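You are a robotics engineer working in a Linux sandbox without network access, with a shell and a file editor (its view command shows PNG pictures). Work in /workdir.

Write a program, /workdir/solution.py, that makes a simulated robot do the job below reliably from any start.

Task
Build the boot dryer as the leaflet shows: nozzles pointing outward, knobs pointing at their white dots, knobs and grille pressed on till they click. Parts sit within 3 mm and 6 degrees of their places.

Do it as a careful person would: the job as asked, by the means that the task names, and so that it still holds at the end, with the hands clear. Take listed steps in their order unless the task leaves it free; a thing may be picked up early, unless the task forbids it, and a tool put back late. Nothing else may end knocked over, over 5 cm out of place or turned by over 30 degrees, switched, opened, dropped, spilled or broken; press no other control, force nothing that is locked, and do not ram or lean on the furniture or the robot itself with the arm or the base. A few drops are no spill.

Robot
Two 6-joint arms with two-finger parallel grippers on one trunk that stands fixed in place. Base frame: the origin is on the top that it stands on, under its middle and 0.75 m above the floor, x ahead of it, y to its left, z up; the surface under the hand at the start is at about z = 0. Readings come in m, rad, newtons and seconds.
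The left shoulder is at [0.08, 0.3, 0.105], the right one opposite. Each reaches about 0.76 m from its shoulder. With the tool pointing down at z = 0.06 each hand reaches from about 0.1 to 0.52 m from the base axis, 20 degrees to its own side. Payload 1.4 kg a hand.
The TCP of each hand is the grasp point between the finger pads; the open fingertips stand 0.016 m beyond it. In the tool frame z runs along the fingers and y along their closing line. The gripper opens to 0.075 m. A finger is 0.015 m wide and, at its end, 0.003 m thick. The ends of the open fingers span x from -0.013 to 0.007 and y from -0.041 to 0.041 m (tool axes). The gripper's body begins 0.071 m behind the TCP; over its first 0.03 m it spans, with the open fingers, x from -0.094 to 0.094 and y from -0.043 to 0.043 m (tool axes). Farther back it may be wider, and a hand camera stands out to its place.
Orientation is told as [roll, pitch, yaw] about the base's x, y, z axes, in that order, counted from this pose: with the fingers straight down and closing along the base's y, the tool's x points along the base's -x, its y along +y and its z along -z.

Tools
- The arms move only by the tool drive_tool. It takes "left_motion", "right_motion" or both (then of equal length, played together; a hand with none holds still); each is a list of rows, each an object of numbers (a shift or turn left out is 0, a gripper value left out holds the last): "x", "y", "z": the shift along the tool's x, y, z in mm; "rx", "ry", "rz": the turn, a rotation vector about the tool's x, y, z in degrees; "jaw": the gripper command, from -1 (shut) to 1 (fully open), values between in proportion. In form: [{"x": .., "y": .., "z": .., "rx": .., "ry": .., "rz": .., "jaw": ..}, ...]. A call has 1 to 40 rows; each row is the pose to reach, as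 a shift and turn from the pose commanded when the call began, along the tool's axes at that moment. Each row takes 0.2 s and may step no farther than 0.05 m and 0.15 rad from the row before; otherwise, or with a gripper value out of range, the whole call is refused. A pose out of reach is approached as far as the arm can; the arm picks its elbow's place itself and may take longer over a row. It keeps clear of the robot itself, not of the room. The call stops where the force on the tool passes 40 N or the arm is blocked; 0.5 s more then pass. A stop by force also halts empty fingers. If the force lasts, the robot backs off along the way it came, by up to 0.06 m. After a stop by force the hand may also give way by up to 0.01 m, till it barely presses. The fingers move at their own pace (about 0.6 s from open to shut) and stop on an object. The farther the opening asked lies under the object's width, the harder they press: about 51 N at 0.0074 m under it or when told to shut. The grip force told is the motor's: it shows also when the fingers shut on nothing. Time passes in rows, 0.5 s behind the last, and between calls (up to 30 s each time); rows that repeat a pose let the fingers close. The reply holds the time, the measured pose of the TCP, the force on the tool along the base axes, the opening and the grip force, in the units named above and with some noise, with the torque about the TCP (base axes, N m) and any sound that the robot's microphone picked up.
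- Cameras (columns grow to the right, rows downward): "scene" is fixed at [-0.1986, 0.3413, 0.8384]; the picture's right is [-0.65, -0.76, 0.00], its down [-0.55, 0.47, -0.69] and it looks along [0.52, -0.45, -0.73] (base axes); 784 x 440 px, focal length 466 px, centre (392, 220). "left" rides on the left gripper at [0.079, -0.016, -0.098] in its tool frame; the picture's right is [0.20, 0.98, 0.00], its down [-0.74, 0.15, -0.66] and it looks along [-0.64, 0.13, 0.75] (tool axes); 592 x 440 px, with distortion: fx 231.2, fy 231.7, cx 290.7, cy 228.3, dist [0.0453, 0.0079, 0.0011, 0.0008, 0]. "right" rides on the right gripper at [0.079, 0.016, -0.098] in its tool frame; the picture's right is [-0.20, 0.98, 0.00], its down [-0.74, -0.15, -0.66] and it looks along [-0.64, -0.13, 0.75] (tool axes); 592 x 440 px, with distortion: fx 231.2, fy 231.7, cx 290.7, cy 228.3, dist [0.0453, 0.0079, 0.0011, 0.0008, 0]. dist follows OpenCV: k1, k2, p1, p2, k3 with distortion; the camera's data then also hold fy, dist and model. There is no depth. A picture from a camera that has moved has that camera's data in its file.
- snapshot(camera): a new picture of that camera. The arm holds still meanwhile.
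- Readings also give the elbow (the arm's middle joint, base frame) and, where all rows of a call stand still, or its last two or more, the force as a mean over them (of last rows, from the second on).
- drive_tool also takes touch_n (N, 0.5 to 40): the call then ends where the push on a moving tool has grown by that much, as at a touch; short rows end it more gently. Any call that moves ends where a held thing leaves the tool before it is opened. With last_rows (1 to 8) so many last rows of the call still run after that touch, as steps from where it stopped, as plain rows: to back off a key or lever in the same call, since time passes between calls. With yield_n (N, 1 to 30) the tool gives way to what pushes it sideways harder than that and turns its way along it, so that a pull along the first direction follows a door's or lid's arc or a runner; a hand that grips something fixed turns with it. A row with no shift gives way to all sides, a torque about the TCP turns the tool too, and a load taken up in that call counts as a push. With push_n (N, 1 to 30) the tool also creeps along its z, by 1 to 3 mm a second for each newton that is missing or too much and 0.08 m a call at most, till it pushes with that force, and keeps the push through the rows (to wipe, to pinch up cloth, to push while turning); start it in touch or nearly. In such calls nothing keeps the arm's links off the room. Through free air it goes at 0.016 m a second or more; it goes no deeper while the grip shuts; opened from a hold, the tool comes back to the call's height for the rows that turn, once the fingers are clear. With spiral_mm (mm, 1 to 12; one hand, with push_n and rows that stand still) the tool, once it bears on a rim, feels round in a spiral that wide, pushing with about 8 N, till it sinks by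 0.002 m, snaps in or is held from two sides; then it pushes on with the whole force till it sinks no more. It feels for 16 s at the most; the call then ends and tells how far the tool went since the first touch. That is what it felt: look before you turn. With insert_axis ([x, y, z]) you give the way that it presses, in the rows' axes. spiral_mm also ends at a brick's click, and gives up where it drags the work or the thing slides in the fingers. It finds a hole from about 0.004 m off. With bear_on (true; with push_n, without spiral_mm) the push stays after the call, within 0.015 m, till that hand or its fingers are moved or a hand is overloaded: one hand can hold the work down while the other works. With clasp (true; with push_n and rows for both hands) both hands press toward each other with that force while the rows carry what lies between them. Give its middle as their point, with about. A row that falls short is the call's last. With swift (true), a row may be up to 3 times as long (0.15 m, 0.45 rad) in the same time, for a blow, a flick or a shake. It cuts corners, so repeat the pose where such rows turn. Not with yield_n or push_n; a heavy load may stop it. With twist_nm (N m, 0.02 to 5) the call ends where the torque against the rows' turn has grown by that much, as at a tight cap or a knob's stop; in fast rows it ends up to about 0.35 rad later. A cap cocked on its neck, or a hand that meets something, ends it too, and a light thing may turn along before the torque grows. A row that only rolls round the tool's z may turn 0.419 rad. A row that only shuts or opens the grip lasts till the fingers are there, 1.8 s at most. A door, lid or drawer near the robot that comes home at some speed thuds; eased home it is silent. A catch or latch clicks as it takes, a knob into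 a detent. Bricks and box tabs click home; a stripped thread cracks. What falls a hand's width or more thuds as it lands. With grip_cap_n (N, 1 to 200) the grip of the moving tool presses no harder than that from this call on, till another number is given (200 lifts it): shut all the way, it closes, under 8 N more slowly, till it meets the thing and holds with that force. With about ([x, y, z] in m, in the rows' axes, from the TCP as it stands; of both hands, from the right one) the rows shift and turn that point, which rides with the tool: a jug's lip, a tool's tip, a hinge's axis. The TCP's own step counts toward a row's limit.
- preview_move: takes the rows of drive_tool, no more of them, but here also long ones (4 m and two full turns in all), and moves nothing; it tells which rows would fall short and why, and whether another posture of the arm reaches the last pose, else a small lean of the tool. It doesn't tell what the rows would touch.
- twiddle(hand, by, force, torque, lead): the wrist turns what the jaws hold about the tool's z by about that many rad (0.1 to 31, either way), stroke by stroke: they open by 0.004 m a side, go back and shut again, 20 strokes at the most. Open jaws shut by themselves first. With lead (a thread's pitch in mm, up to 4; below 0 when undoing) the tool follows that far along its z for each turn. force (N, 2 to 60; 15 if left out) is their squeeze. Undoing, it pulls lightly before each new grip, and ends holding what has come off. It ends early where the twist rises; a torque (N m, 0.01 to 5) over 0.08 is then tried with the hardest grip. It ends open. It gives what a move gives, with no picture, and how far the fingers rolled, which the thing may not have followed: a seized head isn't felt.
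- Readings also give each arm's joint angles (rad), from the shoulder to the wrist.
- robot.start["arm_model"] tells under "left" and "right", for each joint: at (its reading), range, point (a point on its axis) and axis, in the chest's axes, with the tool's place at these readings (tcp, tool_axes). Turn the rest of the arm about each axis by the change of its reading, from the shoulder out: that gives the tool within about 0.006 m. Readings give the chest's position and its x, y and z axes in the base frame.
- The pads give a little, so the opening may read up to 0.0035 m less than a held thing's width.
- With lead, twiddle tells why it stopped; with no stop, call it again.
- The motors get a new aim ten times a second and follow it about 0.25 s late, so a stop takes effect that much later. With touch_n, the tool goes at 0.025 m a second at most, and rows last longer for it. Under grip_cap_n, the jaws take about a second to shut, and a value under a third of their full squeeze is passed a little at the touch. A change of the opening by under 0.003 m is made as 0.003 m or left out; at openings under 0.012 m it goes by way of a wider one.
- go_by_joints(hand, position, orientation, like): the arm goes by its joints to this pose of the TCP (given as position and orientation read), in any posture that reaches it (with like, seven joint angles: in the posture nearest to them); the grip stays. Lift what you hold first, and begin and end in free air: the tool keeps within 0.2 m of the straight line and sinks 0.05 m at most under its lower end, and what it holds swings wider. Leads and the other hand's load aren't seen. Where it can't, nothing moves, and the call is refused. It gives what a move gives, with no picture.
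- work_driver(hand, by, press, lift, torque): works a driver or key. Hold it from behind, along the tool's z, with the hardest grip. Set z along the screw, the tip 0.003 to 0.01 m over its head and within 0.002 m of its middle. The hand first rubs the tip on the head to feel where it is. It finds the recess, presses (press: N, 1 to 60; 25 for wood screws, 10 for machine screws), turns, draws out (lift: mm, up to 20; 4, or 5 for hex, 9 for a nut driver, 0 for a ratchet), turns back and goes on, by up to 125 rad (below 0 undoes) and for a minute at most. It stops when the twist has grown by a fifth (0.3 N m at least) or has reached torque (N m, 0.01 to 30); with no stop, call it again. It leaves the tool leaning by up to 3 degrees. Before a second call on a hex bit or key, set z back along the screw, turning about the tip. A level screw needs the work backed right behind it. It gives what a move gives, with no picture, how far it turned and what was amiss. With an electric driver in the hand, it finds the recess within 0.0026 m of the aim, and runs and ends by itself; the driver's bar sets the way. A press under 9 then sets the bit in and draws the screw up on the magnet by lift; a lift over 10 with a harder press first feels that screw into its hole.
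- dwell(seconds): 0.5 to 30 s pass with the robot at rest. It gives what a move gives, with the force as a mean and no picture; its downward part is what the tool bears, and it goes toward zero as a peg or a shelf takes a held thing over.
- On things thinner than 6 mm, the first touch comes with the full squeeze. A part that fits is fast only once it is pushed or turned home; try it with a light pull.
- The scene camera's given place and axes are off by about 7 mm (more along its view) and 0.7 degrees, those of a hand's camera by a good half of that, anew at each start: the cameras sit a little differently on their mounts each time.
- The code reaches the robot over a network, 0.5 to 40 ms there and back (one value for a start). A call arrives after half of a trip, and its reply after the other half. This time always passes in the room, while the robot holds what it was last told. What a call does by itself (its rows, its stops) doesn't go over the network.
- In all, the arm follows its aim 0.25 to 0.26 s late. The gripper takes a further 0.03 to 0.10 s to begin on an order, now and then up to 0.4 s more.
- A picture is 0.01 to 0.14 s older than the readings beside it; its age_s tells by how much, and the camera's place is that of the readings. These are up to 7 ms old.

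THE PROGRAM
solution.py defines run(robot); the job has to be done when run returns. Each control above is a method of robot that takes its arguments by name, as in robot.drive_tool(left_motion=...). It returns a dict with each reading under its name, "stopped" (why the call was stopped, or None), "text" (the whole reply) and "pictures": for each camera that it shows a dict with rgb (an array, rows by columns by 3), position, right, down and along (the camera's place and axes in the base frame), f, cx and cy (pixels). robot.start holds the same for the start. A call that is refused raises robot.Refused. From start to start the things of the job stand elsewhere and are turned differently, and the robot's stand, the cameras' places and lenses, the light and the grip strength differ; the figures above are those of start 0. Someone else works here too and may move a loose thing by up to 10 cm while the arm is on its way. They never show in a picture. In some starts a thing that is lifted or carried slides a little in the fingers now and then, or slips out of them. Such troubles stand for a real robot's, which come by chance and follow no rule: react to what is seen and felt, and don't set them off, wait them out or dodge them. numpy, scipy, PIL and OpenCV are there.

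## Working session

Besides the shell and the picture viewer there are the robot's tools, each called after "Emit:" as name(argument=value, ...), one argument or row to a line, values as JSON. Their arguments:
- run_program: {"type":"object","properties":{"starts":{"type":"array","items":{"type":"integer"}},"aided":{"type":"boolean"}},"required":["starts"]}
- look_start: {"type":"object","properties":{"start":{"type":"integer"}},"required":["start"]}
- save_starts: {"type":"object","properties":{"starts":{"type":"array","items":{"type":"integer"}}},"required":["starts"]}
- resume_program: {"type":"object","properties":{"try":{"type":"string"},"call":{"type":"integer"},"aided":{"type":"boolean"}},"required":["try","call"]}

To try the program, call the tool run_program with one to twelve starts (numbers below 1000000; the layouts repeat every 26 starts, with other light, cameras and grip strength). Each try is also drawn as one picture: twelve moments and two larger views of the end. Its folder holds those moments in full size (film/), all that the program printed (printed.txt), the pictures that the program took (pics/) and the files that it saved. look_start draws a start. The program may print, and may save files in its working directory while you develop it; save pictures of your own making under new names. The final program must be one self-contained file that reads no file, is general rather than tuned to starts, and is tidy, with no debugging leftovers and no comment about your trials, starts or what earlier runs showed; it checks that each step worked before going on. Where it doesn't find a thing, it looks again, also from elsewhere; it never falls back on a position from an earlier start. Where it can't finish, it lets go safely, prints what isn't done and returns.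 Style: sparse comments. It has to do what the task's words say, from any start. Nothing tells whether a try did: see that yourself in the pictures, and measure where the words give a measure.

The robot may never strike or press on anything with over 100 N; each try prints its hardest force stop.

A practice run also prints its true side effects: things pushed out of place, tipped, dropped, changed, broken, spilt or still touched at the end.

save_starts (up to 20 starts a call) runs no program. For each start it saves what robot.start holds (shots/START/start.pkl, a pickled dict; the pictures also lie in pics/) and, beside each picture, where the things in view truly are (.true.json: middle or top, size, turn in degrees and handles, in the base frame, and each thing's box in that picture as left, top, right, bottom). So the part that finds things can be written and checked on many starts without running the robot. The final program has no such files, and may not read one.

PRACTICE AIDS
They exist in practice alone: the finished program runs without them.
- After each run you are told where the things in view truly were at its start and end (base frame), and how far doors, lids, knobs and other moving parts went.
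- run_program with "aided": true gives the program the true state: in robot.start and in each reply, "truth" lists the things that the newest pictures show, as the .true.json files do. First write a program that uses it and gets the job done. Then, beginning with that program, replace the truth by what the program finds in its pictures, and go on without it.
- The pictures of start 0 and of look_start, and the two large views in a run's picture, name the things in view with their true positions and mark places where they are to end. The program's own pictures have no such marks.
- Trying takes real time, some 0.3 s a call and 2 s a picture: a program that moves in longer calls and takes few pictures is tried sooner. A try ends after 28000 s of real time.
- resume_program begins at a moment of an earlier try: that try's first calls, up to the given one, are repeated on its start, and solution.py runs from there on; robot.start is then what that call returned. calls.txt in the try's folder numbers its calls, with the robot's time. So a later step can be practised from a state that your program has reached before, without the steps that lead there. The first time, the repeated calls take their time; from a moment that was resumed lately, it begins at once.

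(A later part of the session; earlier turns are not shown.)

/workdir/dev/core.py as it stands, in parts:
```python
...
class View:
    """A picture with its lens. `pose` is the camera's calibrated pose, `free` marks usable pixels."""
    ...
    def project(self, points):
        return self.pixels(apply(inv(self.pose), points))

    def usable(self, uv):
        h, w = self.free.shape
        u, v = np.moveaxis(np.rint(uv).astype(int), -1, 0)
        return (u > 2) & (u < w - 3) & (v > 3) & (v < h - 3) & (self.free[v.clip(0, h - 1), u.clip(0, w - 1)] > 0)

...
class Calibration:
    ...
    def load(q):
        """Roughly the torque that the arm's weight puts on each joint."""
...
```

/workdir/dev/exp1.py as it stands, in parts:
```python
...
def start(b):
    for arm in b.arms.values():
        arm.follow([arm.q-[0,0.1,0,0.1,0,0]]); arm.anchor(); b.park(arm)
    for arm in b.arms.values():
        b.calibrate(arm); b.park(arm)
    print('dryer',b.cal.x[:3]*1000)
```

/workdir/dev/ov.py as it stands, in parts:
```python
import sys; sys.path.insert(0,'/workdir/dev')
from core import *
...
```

View /workdir/v/a.png

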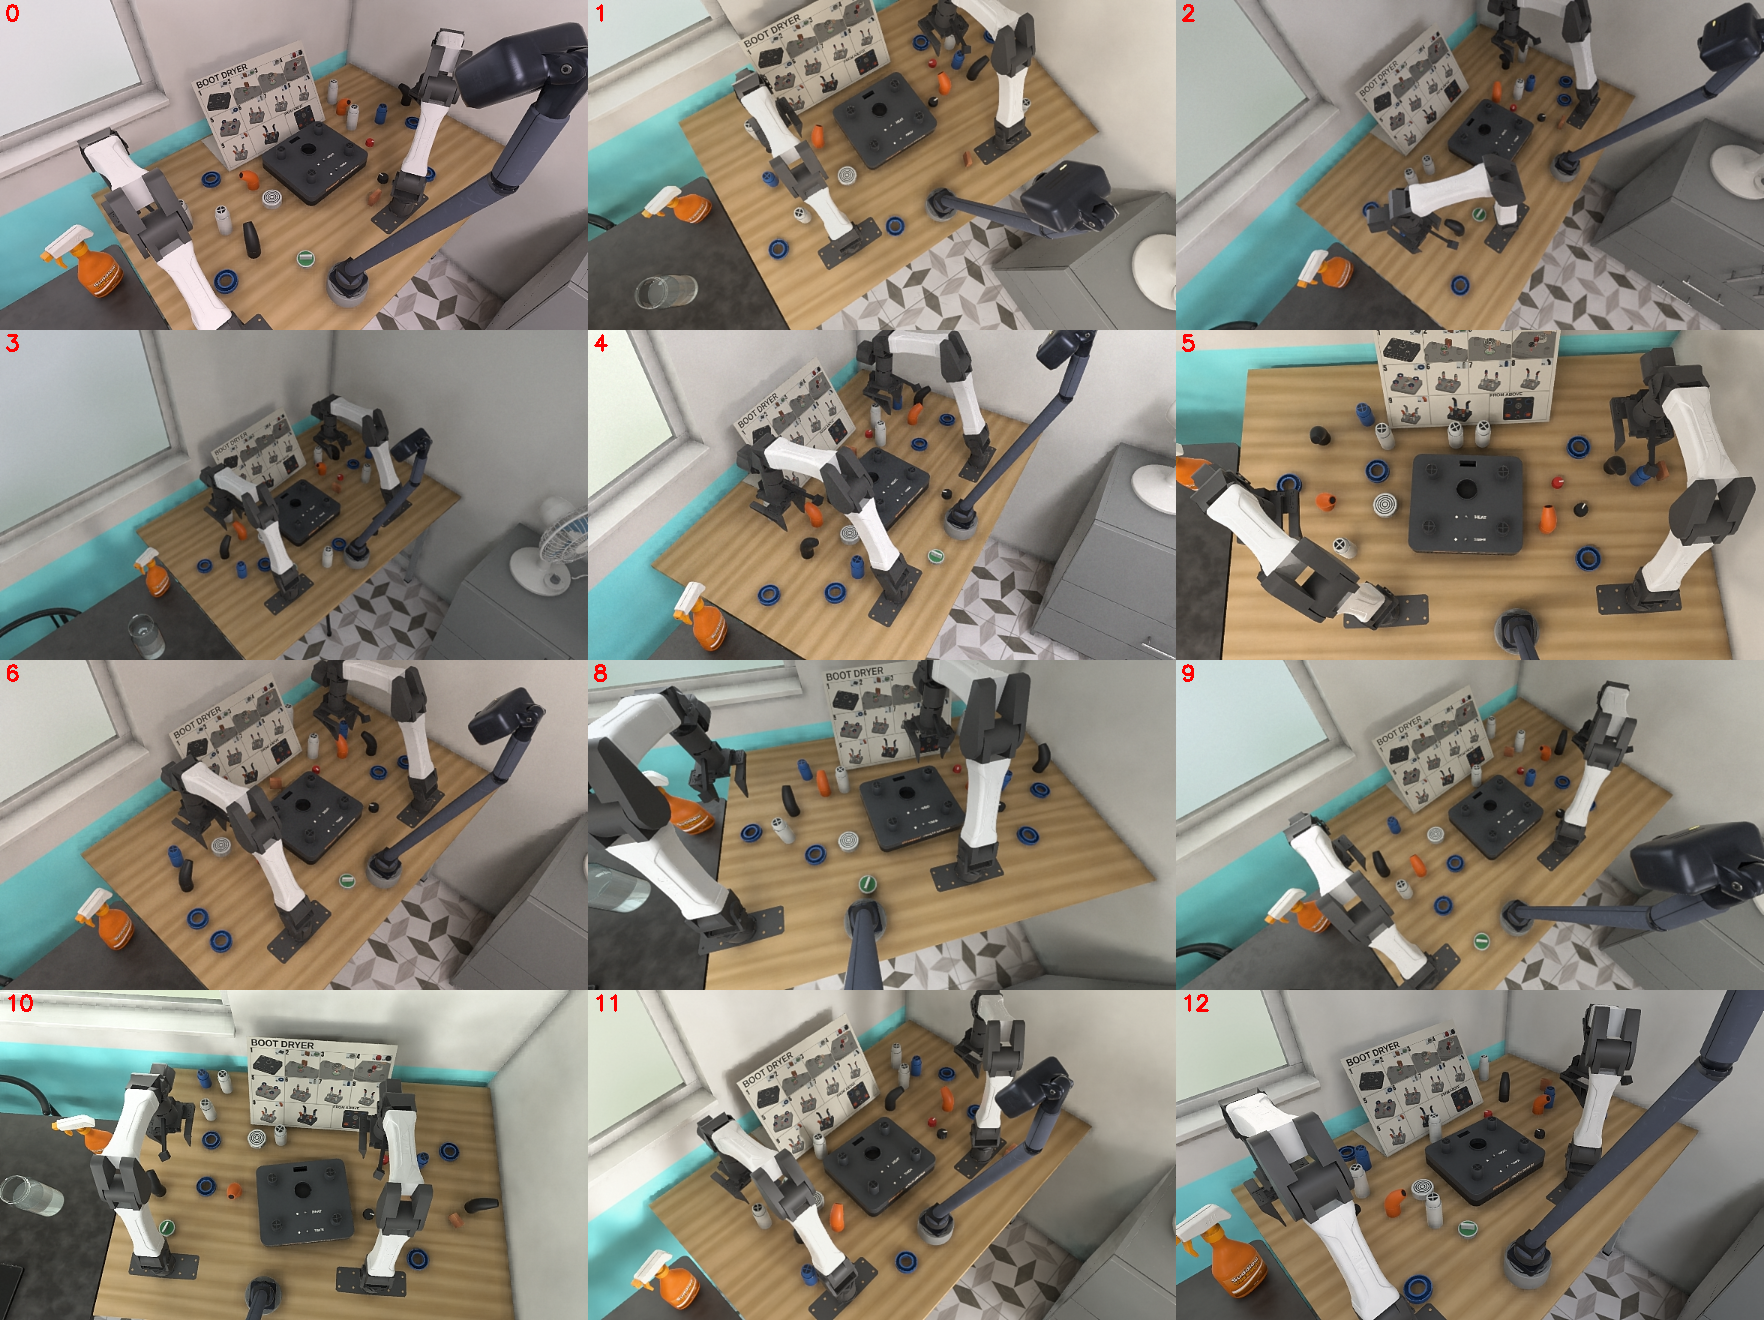

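View /workdir/v/b.png

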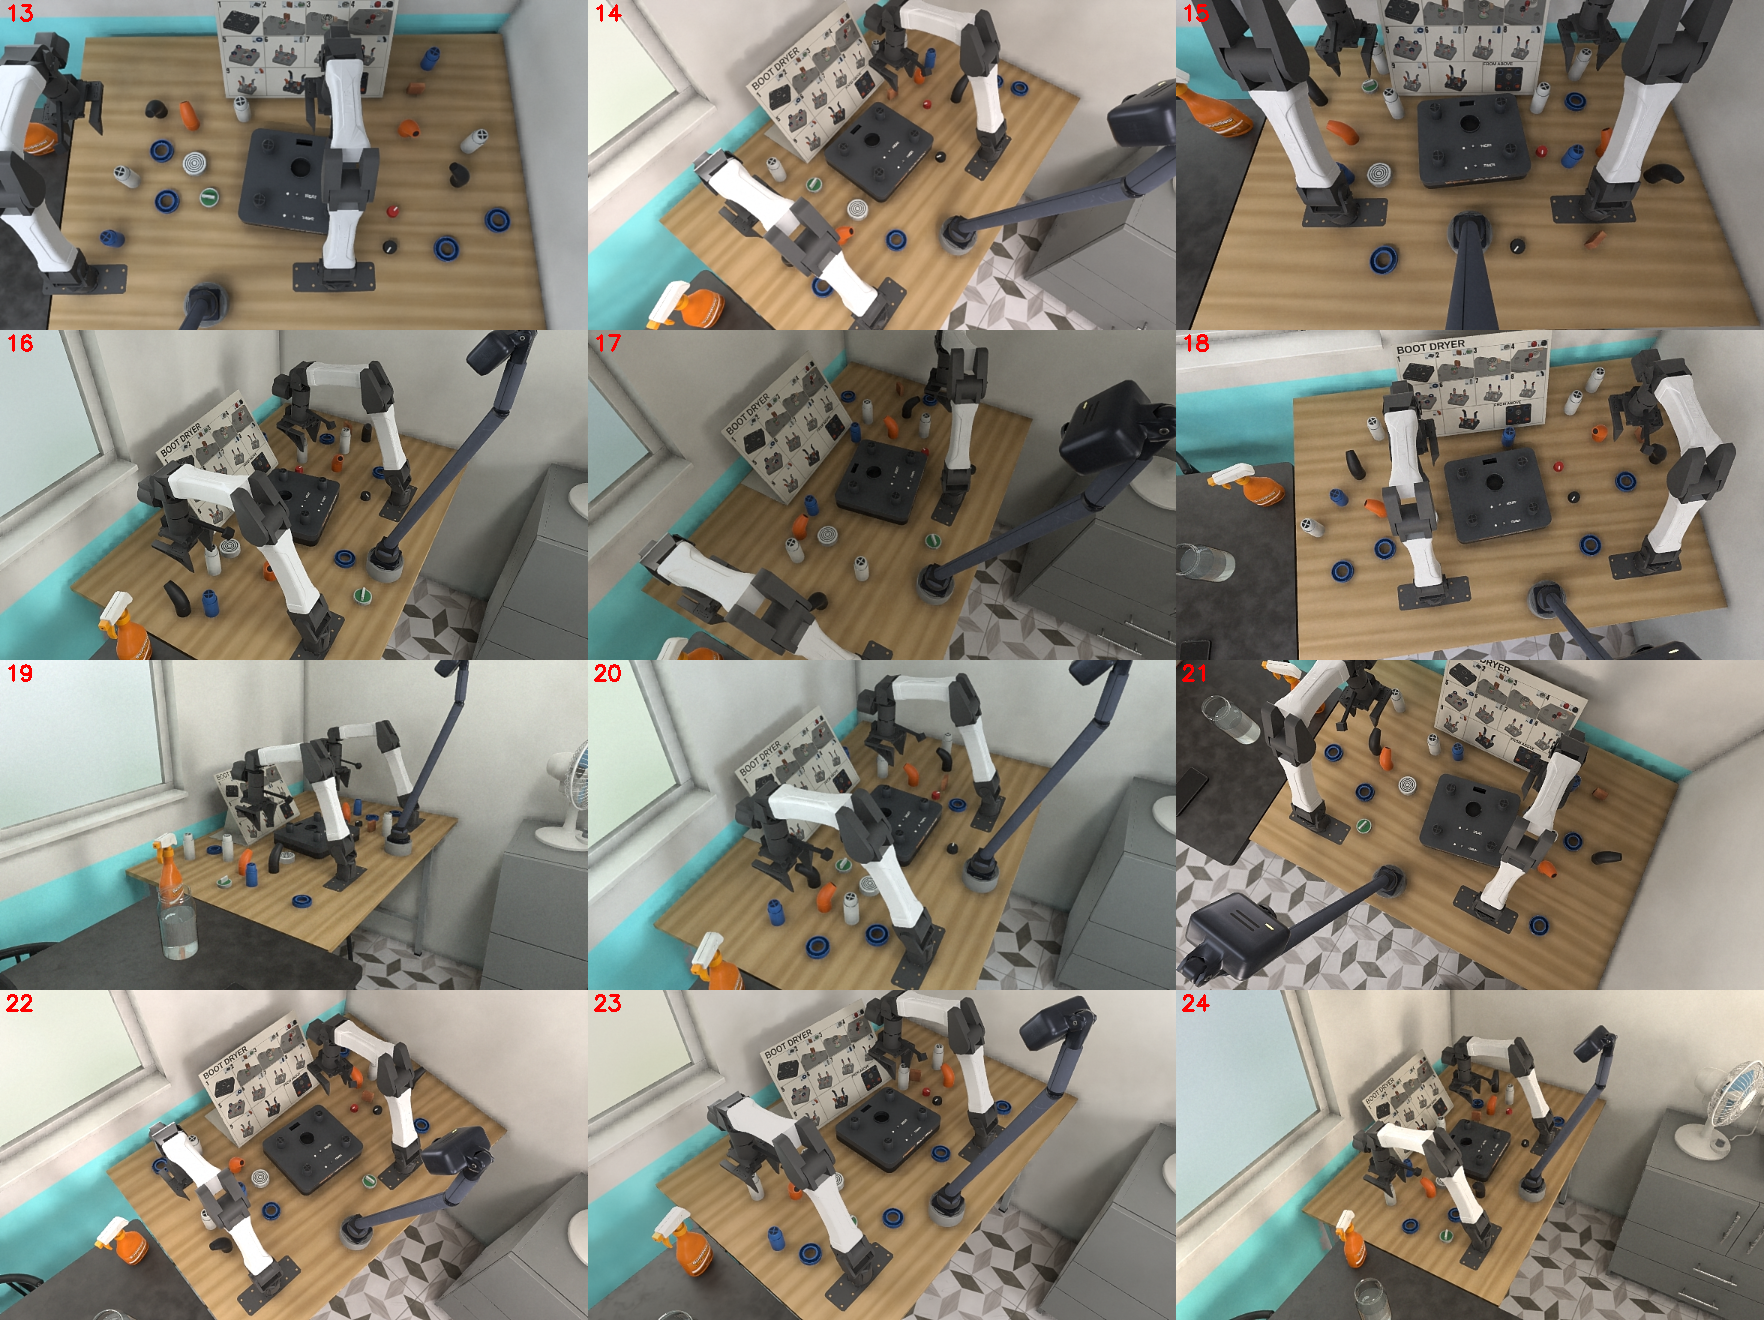

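```bash
cd /workdir; grep -v "^  dryer\|^  miss" runs/008_start1/printed.txt | cut -c1-200 | sed -n 1,140p
```

```text
cands 150
cands 150
dryer [332.2  -5.7  13.1]
MOVE cedar block 97 0 left direct 0.072 w 0.04 from [  75. -157.] to [97.  0.] tilt 24
  refit cedar block [-2.1  0.7 -0.4  0.  -0.  -5.7] 0.38 78
  refit cedar block [-0.2 -1.3 -0.9 -0.   0.   1. ] 0.37 65
  settle [ -1.2  -9.2 -19.9]
  closed 0.0 41.5 [-0.2  0.9  0.3] moved [ -1.2  -2.9 -21.2   0.7   1.   -0.2]
  lifted 0.0 [-0.7  3.9 -1.2]
  held lift change [-0.2 -0.5 -0.1 -0.7  0.1  0.8] 0.1 55
  held hover change [ 0.  -0.2  0.6  0.2 -0.  -0. ] 0.11 55
  settle [ 158.8  149.6 -101.4]
   hover [ -63.8 -147.5  154.2   -7.1    3.1   38.1] F [-0.8  0.2  0.3] gap 0.0 t 157.9 | None |  | read-aim [ 117.4 -144.6 -163.3]
   touch [ -60.  -159.5  114.2   -7.2    2.1   37.9] F [-2.7  3.5 -2.8] gap 0.0 t 186.0 | None |  | read-aim [ 118.9 -152.  -165.6]
   push [ -58.  -163.8   18.4   -4.6    2.4   38.2] F [ 0.9 -4.4  0.1] gap 0.0 t 198.5 | None |  | read-aim [ 158.7 -154.9  -79.4]
   still [ -58.  -163.7   18.4   -4.6    2.4   38.2] F [ 1.8 -4.3  0.7] gap 0.0 t 199.4 | None |  | read-aim [ 0.1  0.1 -0. ]
  held pushed change [-0.1 -0.5  0.4 -0.3  0.   0. ] 0.11 55
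   opened [ -57.3 -164.    18.9   -4.9    2.2   38.5] F [ 1.8 -3.1  0.4] gap 0.0535 t 200.6 | None |  | read-aim [ 0.1  0.1 -0. ]
  refit cedar block [ 0.6 -0.1  0.3  0.1  0.  -0.3] 0.13 67
  RESULT cedar block [-163.7  154.2   -5.9   -1.7    5.1  -52. ]
MOVE filter 30 0 left direct 0.066 w 0.006 from [262. 300.] to [30.  0.] tilt 12
  refit filter [-1.9 -4.   1.9  0.   0.   1.6] 0.72 134
  refit filter [ 1.8  0.5  1.1  0.   0.  -0.7] 0.7 133
  settle [4.4 0.9 3.2]
  closed 0.005 55.1 [0.1 0.9 2.2] moved [ 2.8  4.3  2.7 -0.6  0.4  0.4]
  lifted 0.005 [-0.2 -0.1 -2. ]
  held lift change [ 0.1  0.1 -0.2 -0.2  0.5  0.3] 0.6 75
  held hover change [-0.2 -0.   0.1 -0.2  0.2  0.4] 0.74 75
  settle [ 2.  -0.4  3.6]
   hover [28.   0.5 55.4  0.7  0.3 90.6] F [-0.4  0.1 -1.6] gap 0.005 t 239.7 | None |  | read-aim [ 7.2  0.2 12.4]
   touch [30.   1.1 37.7 -0.1 -0.  90.3] F [ 1.  -1.9  4.3] gap 0.005 t 242.8 | None |  | read-aim [-1.  -2.4 -2.4]
   push [31.1  1.1 37.6 -3.6 -1.  90.1] F [-1.5 -0.2  6.8] gap 0.0051 t 259.5 | None |  | read-aim [-0.8 -3.3 -3.1]
   still [31.1  1.1 37.6 -3.6 -1.  90.1] F [-0.3 -0.2  5.4] gap 0.0051 t 260.4 | None |  | read-aim [0. 0. 0.]
  held pushed change [-0.3  0.1  0.2  0.1 -0.7  0.6] 0.41 75
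   opened [31.4  0.  39.5 -3.2 -1.5 90.5] F [0.3 0.6 0. ] gap 0.0201 t 262.4 | None |  | read-aim [-0.7  0.1 -1.3]
  refit filter [-0.1  0.5  0.3  0.5  0.  -0.3] 0.53 130
  RESULT filter [ 0.7 -0.5  0.1 -2.4  1.   0.4]
MOVE grille 30 0 left direct 0.072 w 0.0596 from [244. 196.] to [30.  0.] tilt 12
  refit grille [ 0.1 -1.9 -0.1  0.   0.  -0. ] 0.35 212
  refit grille [-0.1 -0.5  0.   0.   0.   0. ] 0.32 212
  settle [ 0.3 -0.7 -0. ]
  closed 0.0581 54.7 [0.2 0.1 0.3] moved [-0.4 -0.2 -0.7  0.2 -0.1 -0.2]
  lifted 0.0581 [-0.1 -0.7 -1.5]
  held lift change [ 0.7  0.9  0.2  0.2 -0.2  0. ] 0.81 192
  held hover change [-0.3 -0.4  1.1 -1.2  0.3  0. ] 0.32 190
  settle [-0.2  0.2  0.6]
   hover [  30.2   -0.2   60.4    0.1    0.1 -100. ] F [ 1.1 -1.4 -0.8] gap 0.0578 t 294.9 | None |  | read-aim [ 5.2 -0.3 13.1]
   touch [ 29.9   0.5  54.9   0.1  -0.6 -99.9] F [-1.5  1.3  0.3] gap 0.0578 t 297.3 | stopped in row 10 (left hand): the force on the tool changed by as much as was asked; the commanded pose now lies
   push [ 30.3  -0.3  52.2  -0.1  -0.9 -99.9] F [0.3 0.1 0.7] gap 0.0578 t 309.3 | stopped in row 3 (left hand): it sank and bears again, or is held from two sides; the commanded pose is now the measu
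   still [ 30.3  -0.4  52.4  -0.1  -0.9 -99.9] F [ 0.2 -0.1  1.6] gap 0.0578 t 310.2 | None |  | read-aim [-0.   0.  -0.1]
  held pushed change [-0.7 -1.1  0.5 -2.5  1.5  0. ] 0.32 189
   opened [ 29.3   0.6  52.8  -0.6   2.4 -99.9] F [-0.8  1.5  0.8] gap 0.0738 t 311.4 | None |  | read-aim [ 0.1  0.1 -0. ]
  refit grille [ 0.3  1.3 -4.2  1.4 -0.7 -0. ] 0.91 212
  RESULT grille [-0.2  0.6 -1.1 -0.6  0.2  0.1]
MOVE heat knob -37.7 0 right direct 0.072 w 0.028 from [ 420. -235.] to [-37.7   0. ] tilt 12
  refit heat knob [-5.5 -0.3  0.1 -0.  -0.  25.8] 0.08 61
  refit heat knob [-4.6 -1.1  0.2 -0.  -0.   0. ] 0.08 61
  settle [ 10.8   0.8 -11.4]
  closed 0.0 42.1 [-1.9 -0.7 14.4] moved [  3.8 -12.7 -12.5   2.4  -0.1  -0.1]
  lifted 0.0 [-0.6  0.2 -1.1]
  held lift change [ 0.  -0.7  0.4 -0.5 -0.   0. ] 0.04 35
  held hover change [-0.  -1.4  1.1 -1.  -0.  -0.3] 0.05 31
  settle [0.5 1.  2.2]
   hover [-38.2  -1.   57.8   0.    0.3  89.9] F [2.7 2.2 0.9] gap 0.0 t 352.0 | None |  | read-aim [ 3.4 -1.9  7.2]
   touch [-38.2  -0.7  42.6   0.    0.7  89.9] F [-0.3 -0.4  1.3] gap 0.0 t 354.8 | None |  | read-aim [-0.2 -1.1 -7.2]
   push [-38.5  -1.4  34.5  -0.6   1.4  90.6] F [ 0.7 -2.2 10. ] gap 0.0 t 372.3 | None |  | read-aim [ 1.  -1.7  0.8]
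   still [-38.6  -1.4  34.5  -0.6   1.4  90.5] F [-0.1 -0.6 10.9] gap 0.0 t 373.2 | None |  | read-aim [ 0.1  0.1 -0. ]
  held pushed change [-0.  0. -0.  0.  0. -0.] 0.0 31
   opened [-41.3 -17.6  35.3  -2.2   4.4  90. ] F [ 1.2 -4.1 12.1] gap 0.0411 t 374.4 | None |  | read-aim [  1.6 -15.1  -1.3]
  refit heat knob [-0.  -0.6  2.1  0.1 -0.  -0.1] 0.02 61
  RESULT heat knob [ -1.3   0.2 -13.1   0.6   1.3   0.4]
MOVE timer knob -91.9 0 right direct 0.062 w 0.034 from [ 305. -189.] to [-91.9   0. ] tilt 0
  refit timer knob [-1.1 -0.4  0.1 -0.  -0.  -0.3] 0.73 52
  refit timer knob [-0.1  1.1 -0.4 -0.  -0.   0.4] 0.71 44
  settle [ 0.5  0.5 -0.7]
  closed 0.0336 54.8 [ 0.5 -0.2  0.7] moved [-0.2 -0.5 -2.7 -0.2 -0.2  0. ]
  lifted 0.0335 [ 0.5  0.7 -2.2]
  held lift change [-1.3 -0.4 -2.  -0.6  0.9  0. ] 0.84 46
  held hover change [ 0.2  0.1 -0.1 -0.1  0.1  0.1] 0.62 44
  settle [0.3 0.5 0.7]
   hover [-92.2  -0.5  59.3   0.    0.1  90. ] F [0.1 1.1 0.4] gap 0.0321 t 407.6 | None |  | read-aim [-1.3 -5.4 -1.6]
   touch [-91.5   0.5  50.2   0.1  -0.1  90. ] F [-0.1  0.5  3.1] gap 0.0321 t 410.5 | stopped in row 9 (right hand): the force on the tool changed by as much as was asked; the commanded pose now lies
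   push [-90.7   1.1  48.3  -0.7  -1.   89.9] F [-2.6  0.6  9.9] gap 0.0321 t 428.2 | None |  | read-aim [-0.5 -0.5  1.5]
   still [-90.7   1.2  48.5  -0.7  -0.9  90. ] F [-2.4  0.1 10.8] gap 0.0321 t 429.1 | None |  | read-aim [ 0.1 -0.1 -0. ]
  held pushed change [ 0.2 -0.3  0.5 -0.1  0.  -0.1] 0.56 44
   opened [-88.8   4.2  41.9  -0.5  -1.1  89.8] F [-1.7 -0.3  6.4] gap 0.0481 t 430.3 | None |  | read-aim [-0.4 -3.2  7.3]
  refit timer knob [-1.7  0.9  2.3  0.1  0.  -1.8] 0.57 61
  RESULT timer knob [-0.4 -0.4  1.5 -0.9 -0.1 -1.9]
MOVE drip cup 68.2 85.2 left direct 0.071 w 0.06 from [ 26. 157.] to [68.2 85.2] tilt 12
  refit drip cup [-3.3 -1.7  0.4 -0.  -0.  -0. ] 0.73 192
  refit drip cup [ 0.8 -0.2  0.1 -0.  -0.  -0. ] 0.74 192
  settle [ 4.7  1.5 -1.1]
  closed 0.0586 55.5 [0.1 0.2 0. ] moved [ 1.3 -3.5 -1.5  0.3 -0.2  0.9]
  lifted 0.0586 [-0.9  0.7 -1.6]
  held lift change [ 1.  -2.7  0.5 -0.5  0.1  0. ] 0.6 163
  held hover change [-0.2  0.6  0.4  0.3  0.1  0. ] 0.7 164
  settle [ 3.2 -2.3  3.6]
   hover [65.  87.6 83.4  0.4  0.4 40.2] F [-2.4  1.6 -0.9] gap 0.0586 t 478.5 | None |  | read-aim [13.5 -7.4 -3.5]
   touch [65.6 86.9 85.8  0.1  0.3 40.1] F [-2.8  2.4 -0.9] gap 0.0586 t 480.3 | stopped in row 6 (left hand): the force on the tool changed by as much as was asked; the commanded pose now lies on the
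   push [69.4 84.  49.6  0.6  1.  39.6] F [-0.7  0.8  1.7] gap 0.0586 t 490.3 | stopped in row 3 (left hand): it sank and bears again, or is held from two sides; the commanded pose is now the measured
   still [69.4 83.9 49.8  0.6  1.  39.6] F [-1.1 -0.7 -0.5] gap 0.0586 t 491.2 | None |  | read-aim [-0.  -0.  -0.1]
  held pushed change [-0.1 -0.2  0.3 -1.3 -0.5 -0. ] 0.33 164
   opened [69.4 83.8 50.1 -0.6  0.1 39.6] F [ 0.7 -1.   0.6] gap 0.0736 t 492.4 | None |  | read-aim [ 0.  -0.1 -0.1]
  refit drip cup [ 1.4  1.2  0.7 -0.2 -0.3  0. ] 0.48 192
  RESULT drip cup [ 1.5 -0.9  0.9 -0.7 -0.1 -0.4]
MOVE drip cup 68.2 -85.2 right direct 0.068 w 0.06 from [ 520. -288.] to [ 68.2 -85.2] tilt 24
  refit drip cup [ 1.4  2.2 -0.9 -0.  -0.  -0. ] 0.72 192
  refit drip cup [ 0.1 -0.8 -0.7  0.   0.  -0. ] 0.7 192
  settle [ 1.5 -0.8  0.4]
  closed 0.0573 54.9 [-2.3  0.5  1.2] moved [-2.  -1.1  1.3  0.1  0.2  0.3]
  lifted 0.0573 [-0.5  0.  -1.4]
  held lift change [-0.3  0.1  0.4 -0.   0.3 -0. ] 0.67 160
  held hover change [ 0.4 -0.4 -2.2  0.4  0.   0. ] 0.7 162
  settle [-1.2 -0.4  1.2]
   hover [ 69.4 -84.8  85.8  -0.2  -0.2 160. ] F [-1.7 -1.9 -1.2] gap 0.0569 t 532.7 | None |  | read-aim [-2.   8.9  0.9]
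   touch [ 68.1 -83.5  50.   -0.   -0.9 160.1] F [-0.4 -0.5  2.1] gap 0.0569 t 537.2 | stopped in row 20 (right hand): the force on the tool changed by as much as was asked; the commanded pose now lie
   push [ 67.7 -81.9  50.   -3.4  -4.2 160.3] F [-1.   0.   4.2] gap 0.0569 t 554.8 | None |  | read-aim [-0.5  0.6 -0.2]
   still [ 67.7 -81.9  50.1  -3.4  -4.2 160.4] F [-1.5 -0.6  4.4] gap 0.0569 t 555.7 | None |  | read-aim [0. 0. 0.]
  held pushed change [-0.   0.2  0.1  0.1  0.1  0. ] 0.35 162
   opened [ 66.6 -82.6  48.6  -2.8  -3.6 160.4] F [ 0.7 -0.8  4.4] gap 0.0738 t 556.8 | None |  | read-aim [1.  1.2 1.7]
  refit drip cup [-0.9  0.9 -0.3  0.5 -1.   0. ] 0.42 192
  RESULT drip cup [ 0.7 -2.   0.1 -2.7  0.9  0.5]
MOVE drip cup -68 85.2 left direct 0.071 w 0.06 from [163. 492.] to [-68.   85.2] tilt 12
  refit drip cup [-5.   2.9  0.6  0.   0.  -0. ] 0.74 192
  refit drip cup [ 0.7  0.5 -0.   0.   0.   0. ] 0.71 192
  settle [ 5.4  7.5 -2. ]
  closed 0.0486 55.6 [-1.9 -0.7 10.7] moved [-1.7  0.3 -1.2  0.  -0.1 -0.2]
  lifted 0.0486 [-0.5 -0.1 -2.1]
  held lift change [-0.3  4.9  1.3  0.2 -2.2  0. ] 0.42 149
  held hover change [-1.9  1.3 -1.6 -1.   2.5 -0.1] 0.63 155
  settle [0.4 0.1 0.7]
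   hover [-68.4  85.1  86.3   0.2   0.   49.9] F [-1.3 -0.8 -1.3] gap 0.0486 t 606.6 | None |  | read-aim [-9.4 -0.3  1.3]
   touch [-68.8  83.9  50.8  -0.2  -0.   49.8] F [0.2 0.8 1.8] gap 0.0486 t 610.8 | stopped in row 19 (left hand): the force on the tool changed by as much as was asked; the commanded pose now lies on
   push [-68.6  83.9  50.8  -2.5  -0.6  50. ] F [-1.7  0.5  5.3] gap 0.0486 t 628.4 | None |  | read-aim [ 0.6 -0.7 -1.2]
   still [-68.5  83.8  50.8  -2.5  -0.6  50. ] F [-0.5  0.1  5. ] gap 0.0486 t 629.3 | None |  | read-aim [ 0.1  0.  -0. ]
  held pushed change [ 0.1 -0.1  0.2 -0.5  0.3 -0. ] 0.33 155
   opened [-62.9  75.8  54.   -5.2  -0.9  49.8] F [ 0.  -0.9 -0.8] gap 0.0735 t 631.7 | None |  | read-aim [-0.6  9.4 -2.2]
  refit drip cup [ 1.8  0.4 -0.7  1.3  0.2 -0. ] 0.48 192
  RESULT drip cup [ 0.5 -0.1  0.5 -1.7  1.  -0. ]
MOVE drip cup -68 -85.2 right direct 0.071 w 0.06 from [ 404. -522.] to [-68.  -85.2] tilt 12
```

```bash
cd /workdir; python3 - <<'E'
import json,glob,pickle
import numpy as np
names=set()
for n in [0,1,5,8,13,18]:
    for f in glob.glob(f'shots/{n}/pics/*true.json'):
        t=json.load(open(f))
        t=t if isinstance(t,list) else t.get('things',t)
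        for x in t: names.add(x['name'] if 'name' in x else str(x.keys()))
print(names)
print(json.load(open('shots/1/pics/000_scene.true.json'))[:2] if isinstance(json.load(open('shots/1/pics/000_scene.true.json')),list) else str(json.load(open('shots/1/pics/000_scene.true.json')))[:800])
for n in range(26):
    if n==7: continue
    s=pickle.load(open(f'shots/{n}/start.pkl','rb'))
    print(n,np.round(s['left_position'],2),np.round(s['right_position'],2),np.round(s['pictures']['scene']['position'],2),round(s['pictures']['scene']['f']))
print(s.keys())
E
```

```text
{'boot nozzle', 'boot dryer base', 'long air tube', 'shoe nozzle', 'short extension tube', 'drip cup', 'cedar scent block', 'dryer air filter'}
{'time_s': 0.0, 'things': [{'name': 'boot dryer base', 'centre': [0.334, -0.008, 0.042], 'size': [0.27, 0.24, 0.084], 'yaw': -90.0, 'tilt': 0, 'foot_top_z': [0.0, 0.084], 'box': [326, 96, 465, 227]}, {'name': 'cedar scent block', 'centre': [0.075, -0.157, 0.023], 'size': [0.04, 0.014, 0.045], 'yaw': -24.0, 'tilt': 0, 'foot_top_z': [0.0, 0.045], 'box': [500, 202, 512, 223]}, {'name': 'drip cup', 'centre': [0.163, 0.492, 0.007], 'size': [0.06, 0.06, 0.014], 'yaw': -160.0, 'tilt': 0, 'foot_top_z': [0.0, 0.014], 'box': [240, 319, 268, 346]}, {'name': 'long air tube', 'centre': [0.205, 0.376, 0.048], 'size': [0.038, 0.038, 0.095], 'yaw': 133.0, 'tilt': 0, 'foot_top_z': [0.0, 0.095], 'box': [275, 276, 298, 298]}, {'name': 'shoe nozzle', 'centre': [0.401, 0.206, 0.04], 'size': [0.059, 0.038, 0.08
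0 [0.4  0.3  0.11] [ 0.19 -0.63  0.12] [-0.2   0.34  0.84] 466
1 [0.4  0.29 0.13] [ 0.4  -0.29  0.13] [-0.06  0.26  1.15] 491
2 [0.22 0.51 0.12] [ 0.4  -0.3   0.12] [-0.    0.61  1.02] 401
3 [0.4  0.29 0.11] [ 0.4  -0.29  0.12] [-0.62  0.88  1.49] 604
4 [0.4  0.29 0.11] [ 0.4  -0.29  0.12] [-0.21  0.87  1.11] 604
5 [0.21 0.51 0.12] [ 0.4  -0.3   0.13] [0.02 0.11 1.12] 604
6 [0.4  0.29 0.11] [ 0.4  -0.29  0.12] [-0.26  0.69  1.18] 604
8 [0.4  0.29 0.12] [ 0.4  -0.29  0.12] [-0.09 -0.02  0.62] 304
9 [0.4  0.29 0.12] [ 0.19 -0.63  0.12] [-0.06  0.24  0.95] 392
10 [0.4  0.29 0.12] [ 0.4  -0.29  0.12] [ 0.01 -0.09  1.16] 517
11 [0.4  0.29 0.11] [ 0.22 -0.51  0.12] [-0.3   0.52  1.18] 604
12 [0.4  0.29 0.11] [ 0.17 -0.53  0.12] [-0.22  0.39  0.72] 480
13 [0.4  0.29 0.11] [ 0.4  -0.29  0.12] [ 0.03 -0.21  1.14] 604
14 [0.4  0.29 0.11] [ 0.4  -0.29  0.12] [-0.02  0.37  0.99] 471
15 [0.4  0.29 0.11] [ 0.4  -0.29  0.12] [-0.1  -0.    0.61] 346
16 [0.4  0.29 0.12] [ 0.4  -0.3   0.12] [-0.18  0.85  0.98] 604
17 [0.4  0.29 0.11] [ 0.19 -0.63  0.12] [-0.02  0.36  0.94] 463
18 [0.4  0.3  0.11] [ 0.4  -0.29  0.12] [-0.02  0.22  1.17] 552
19 [0.4  0.3  0.12] [ 0.4  -0.29  0.12] [-0.56  1.52  0.7 ] 604
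20 [0.4  0.3  0.11] [ 0.4  -0.29  0.12] [-0.12  0.89  0.99] 604
21 [0.4  0.29 0.13] [ 0.4  -0.29  0.13] [ 0.04 -0.24  1.13] 478
22 [0.4  0.29 0.11] [ 0.4  -0.3   0.12] [-0.22  0.45  1.32] 575
23 [0.4  0.29 0.12] [ 0.4  -0.29  0.12] [-0.31  0.66  1.09] 604
24 [0.4  0.29 0.11] [ 0.4  -0.29  0.12] [-0.35  1.11  1.31] 604
25 [0.4  0.29 0.11] [ 0.4  -0.29  0.12] [-0.13  0.77  1.14] 604
dict_keys(['stopped', 'text', 't', 'left_position', 'left_orientation', 'left_wrist_force', 'left_ft_torque', 'left_finger_gap', 'left_finger_force', 'left_joint angles', 'left_elbow', 'right_position', 'right_orientation', 'right_wrist_force', 'right_ft_torque', 'right_finger_gap', 'right_finger_force', 'right_joint angles', 'right_elbow', 'chest position', 'chest axes', 'pictures', 'arm_model'])
```

```bash
cd /workdir
cat > dev/t10.py <<'E'
import sys; sys.path.insert(0,'/workdir/dev')
from core import *
import pickle
def feats(v):
    r,g,b=np.moveaxis(np.log(v.image+6),2,0); return np.dstack([r-g,b-g,g])
xs,ys=np.arange(-0.3,1,0.005),np.arange(-1.1,1,0.005)
G=np.stack(np.meshgrid(xs,ys,[0.],indexing='ij'),-1)[:,:,0]
ims=[]
for n in range(26):
    if n==7: continue
    s=pickle.load(open(f'shots/{n}/start.pkl','rb')); v=View('scene',s['pictures']['scene'])
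    F=feats(v); gate=(F[...,0]>0.1)&(F[...,0]<0.5)&(F[...,1]>-0.75)&(F[...,1]<-0.2)
    ref=np.median(F[gate],0); d=F-ref
    wood=(np.abs(d)<[0.09,0.11,0.9]).all(2)
    uv=v.project(G.reshape(-1,3)); ok=v.usable(uv); u,w=np.rint(uv).astype(int).T
    W=(wood[w.clip(0,439),u.clip(0,783)]&ok).reshape(G.shape[:2]).astype('u1')
    W=cv2.morphologyEx(W,cv2.MORPH_OPEN,np.ones((5,5)))
    im=(v.rgb[w.clip(0,439),u.clip(0,783)][:,::-1]*ok[:,None]).reshape(G.shape).astype('u1').copy()
    im[W>0]=im[W>0]*[1,1.0,0.6]
    h=cv2.convexHull(cv2.findNonZero(W)); h=cv2.approxPolyDP(h,1.5,True); cv2.polylines(im,[h],True,(0,0,255),1)
    r=cv2.minAreaRect(h); print(n,ref.round(2),'size',np.round(np.array(r[1])*0.005,3),'ang',round(r[2],1),'c',round(xs[0]+r[0][1]*0.005,3),round(ys[0]+r[0][0]*0.005,3),len(h))
    im=im[::-1,::-1].copy(); cv2.putText(im,str(n),(5,15),0,0.5,(0,255,255),1); ims.append(im[:, 40:])
cv2.imwrite('v/a.png',np.vstack([np.hstack(ims[i:i+5]) for i in range(0,25,5)]))
E
python3 dev/t10.py
```

```text
0 [ 0.24 -0.3   4.83] size [0.791 1.154] ang 89.5 c 0.309 -0.206 6
1 [ 0.2  -0.35  4.91] size [1.155 0.795] ang 0.0 c 0.322 -0.018 8
2 [ 0.21 -0.32  4.7 ] size [1.158 0.794] ang 0.5 c 0.303 0.1 6
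3 [ 0.19 -0.32  4.57] size [1.17  0.795] ang -0.0 c 0.287 -0.005 8
4 [ 0.19 -0.31  4.97] size [0.791 1.152] ang 89.7 c 0.322 0.004 6
5 [ 0.2  -0.35  4.89] size [1.185 0.799] ang 0.4 c 0.304 0.1 6
6 [ 0.23 -0.34  4.8 ] size [0.796 1.155] ang 89.6 c 0.321 0.02 7
8 [ 0.17 -0.33  4.9 ] size [0.791 1.17 ] ang 89.7 c 0.303 -0.208 7
9 [ 0.19 -0.35  4.78] size [1.185 0.805] ang -0.0 c 0.308 -0.223 7
10 [ 0.16 -0.35  4.8 ] size [1.161 0.79 ] ang 0.4 c 0.306 -0.127 8
11 [ 0.2  -0.36  4.82] size [0.795 1.164] ang 89.8 c 0.245 -0.062 5
12 [ 0.18 -0.31  4.76] size [0.805 1.178] ang 89.7 c 0.314 -0.218 6
13 [ 0.15 -0.27  4.82] size [1.18  0.785] ang 0.7 c 0.335 -0.215 4
14 [ 0.21 -0.33  4.97] size [1.171 0.798] ang 0.6 c 0.295 -0.101 8
15 [ 0.19 -0.3   4.74] size [1.15  0.787] ang 0.6 c 0.214 -0.014 8
16 [ 0.18 -0.35  4.74] size [0.793 1.146] ang 89.2 c 0.321 -0.088 7
17 [ 0.2  -0.37  4.47] size [1.178 0.81 ] ang 0.3 c 0.323 -0.229 5
18 [ 0.18 -0.3   4.84] size [0.795 1.155] ang 90.0 c 0.313 0.103 6
19 [ 0.16 -0.35  4.89] size [1.147 0.791] ang 0.5 c 0.28 0.11 6
20 [ 0.15 -0.33  4.8 ] size [1.138 0.788] ang 0.4 c 0.301 -0.029 6
21 [ 0.21 -0.34  4.72] size [0.794 1.171] ang 89.7 c 0.31 -0.096 7
22 [ 0.22 -0.34  4.92] size [1.171 0.812] ang 0.4 c 0.318 -0.117 7
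23 [ 0.19 -0.34  4.89] size [1.161 0.809] ang 0.5 c 0.311 -0.112 5
24 [ 0.22 -0.38  4.79] size [1.17  0.805] ang 0.3 c 0.29 -0.117 7
25 [ 0.19 -0.36  4.94] size [0.805 1.175] ang 90.0 c 0.313 -0.058 6
```

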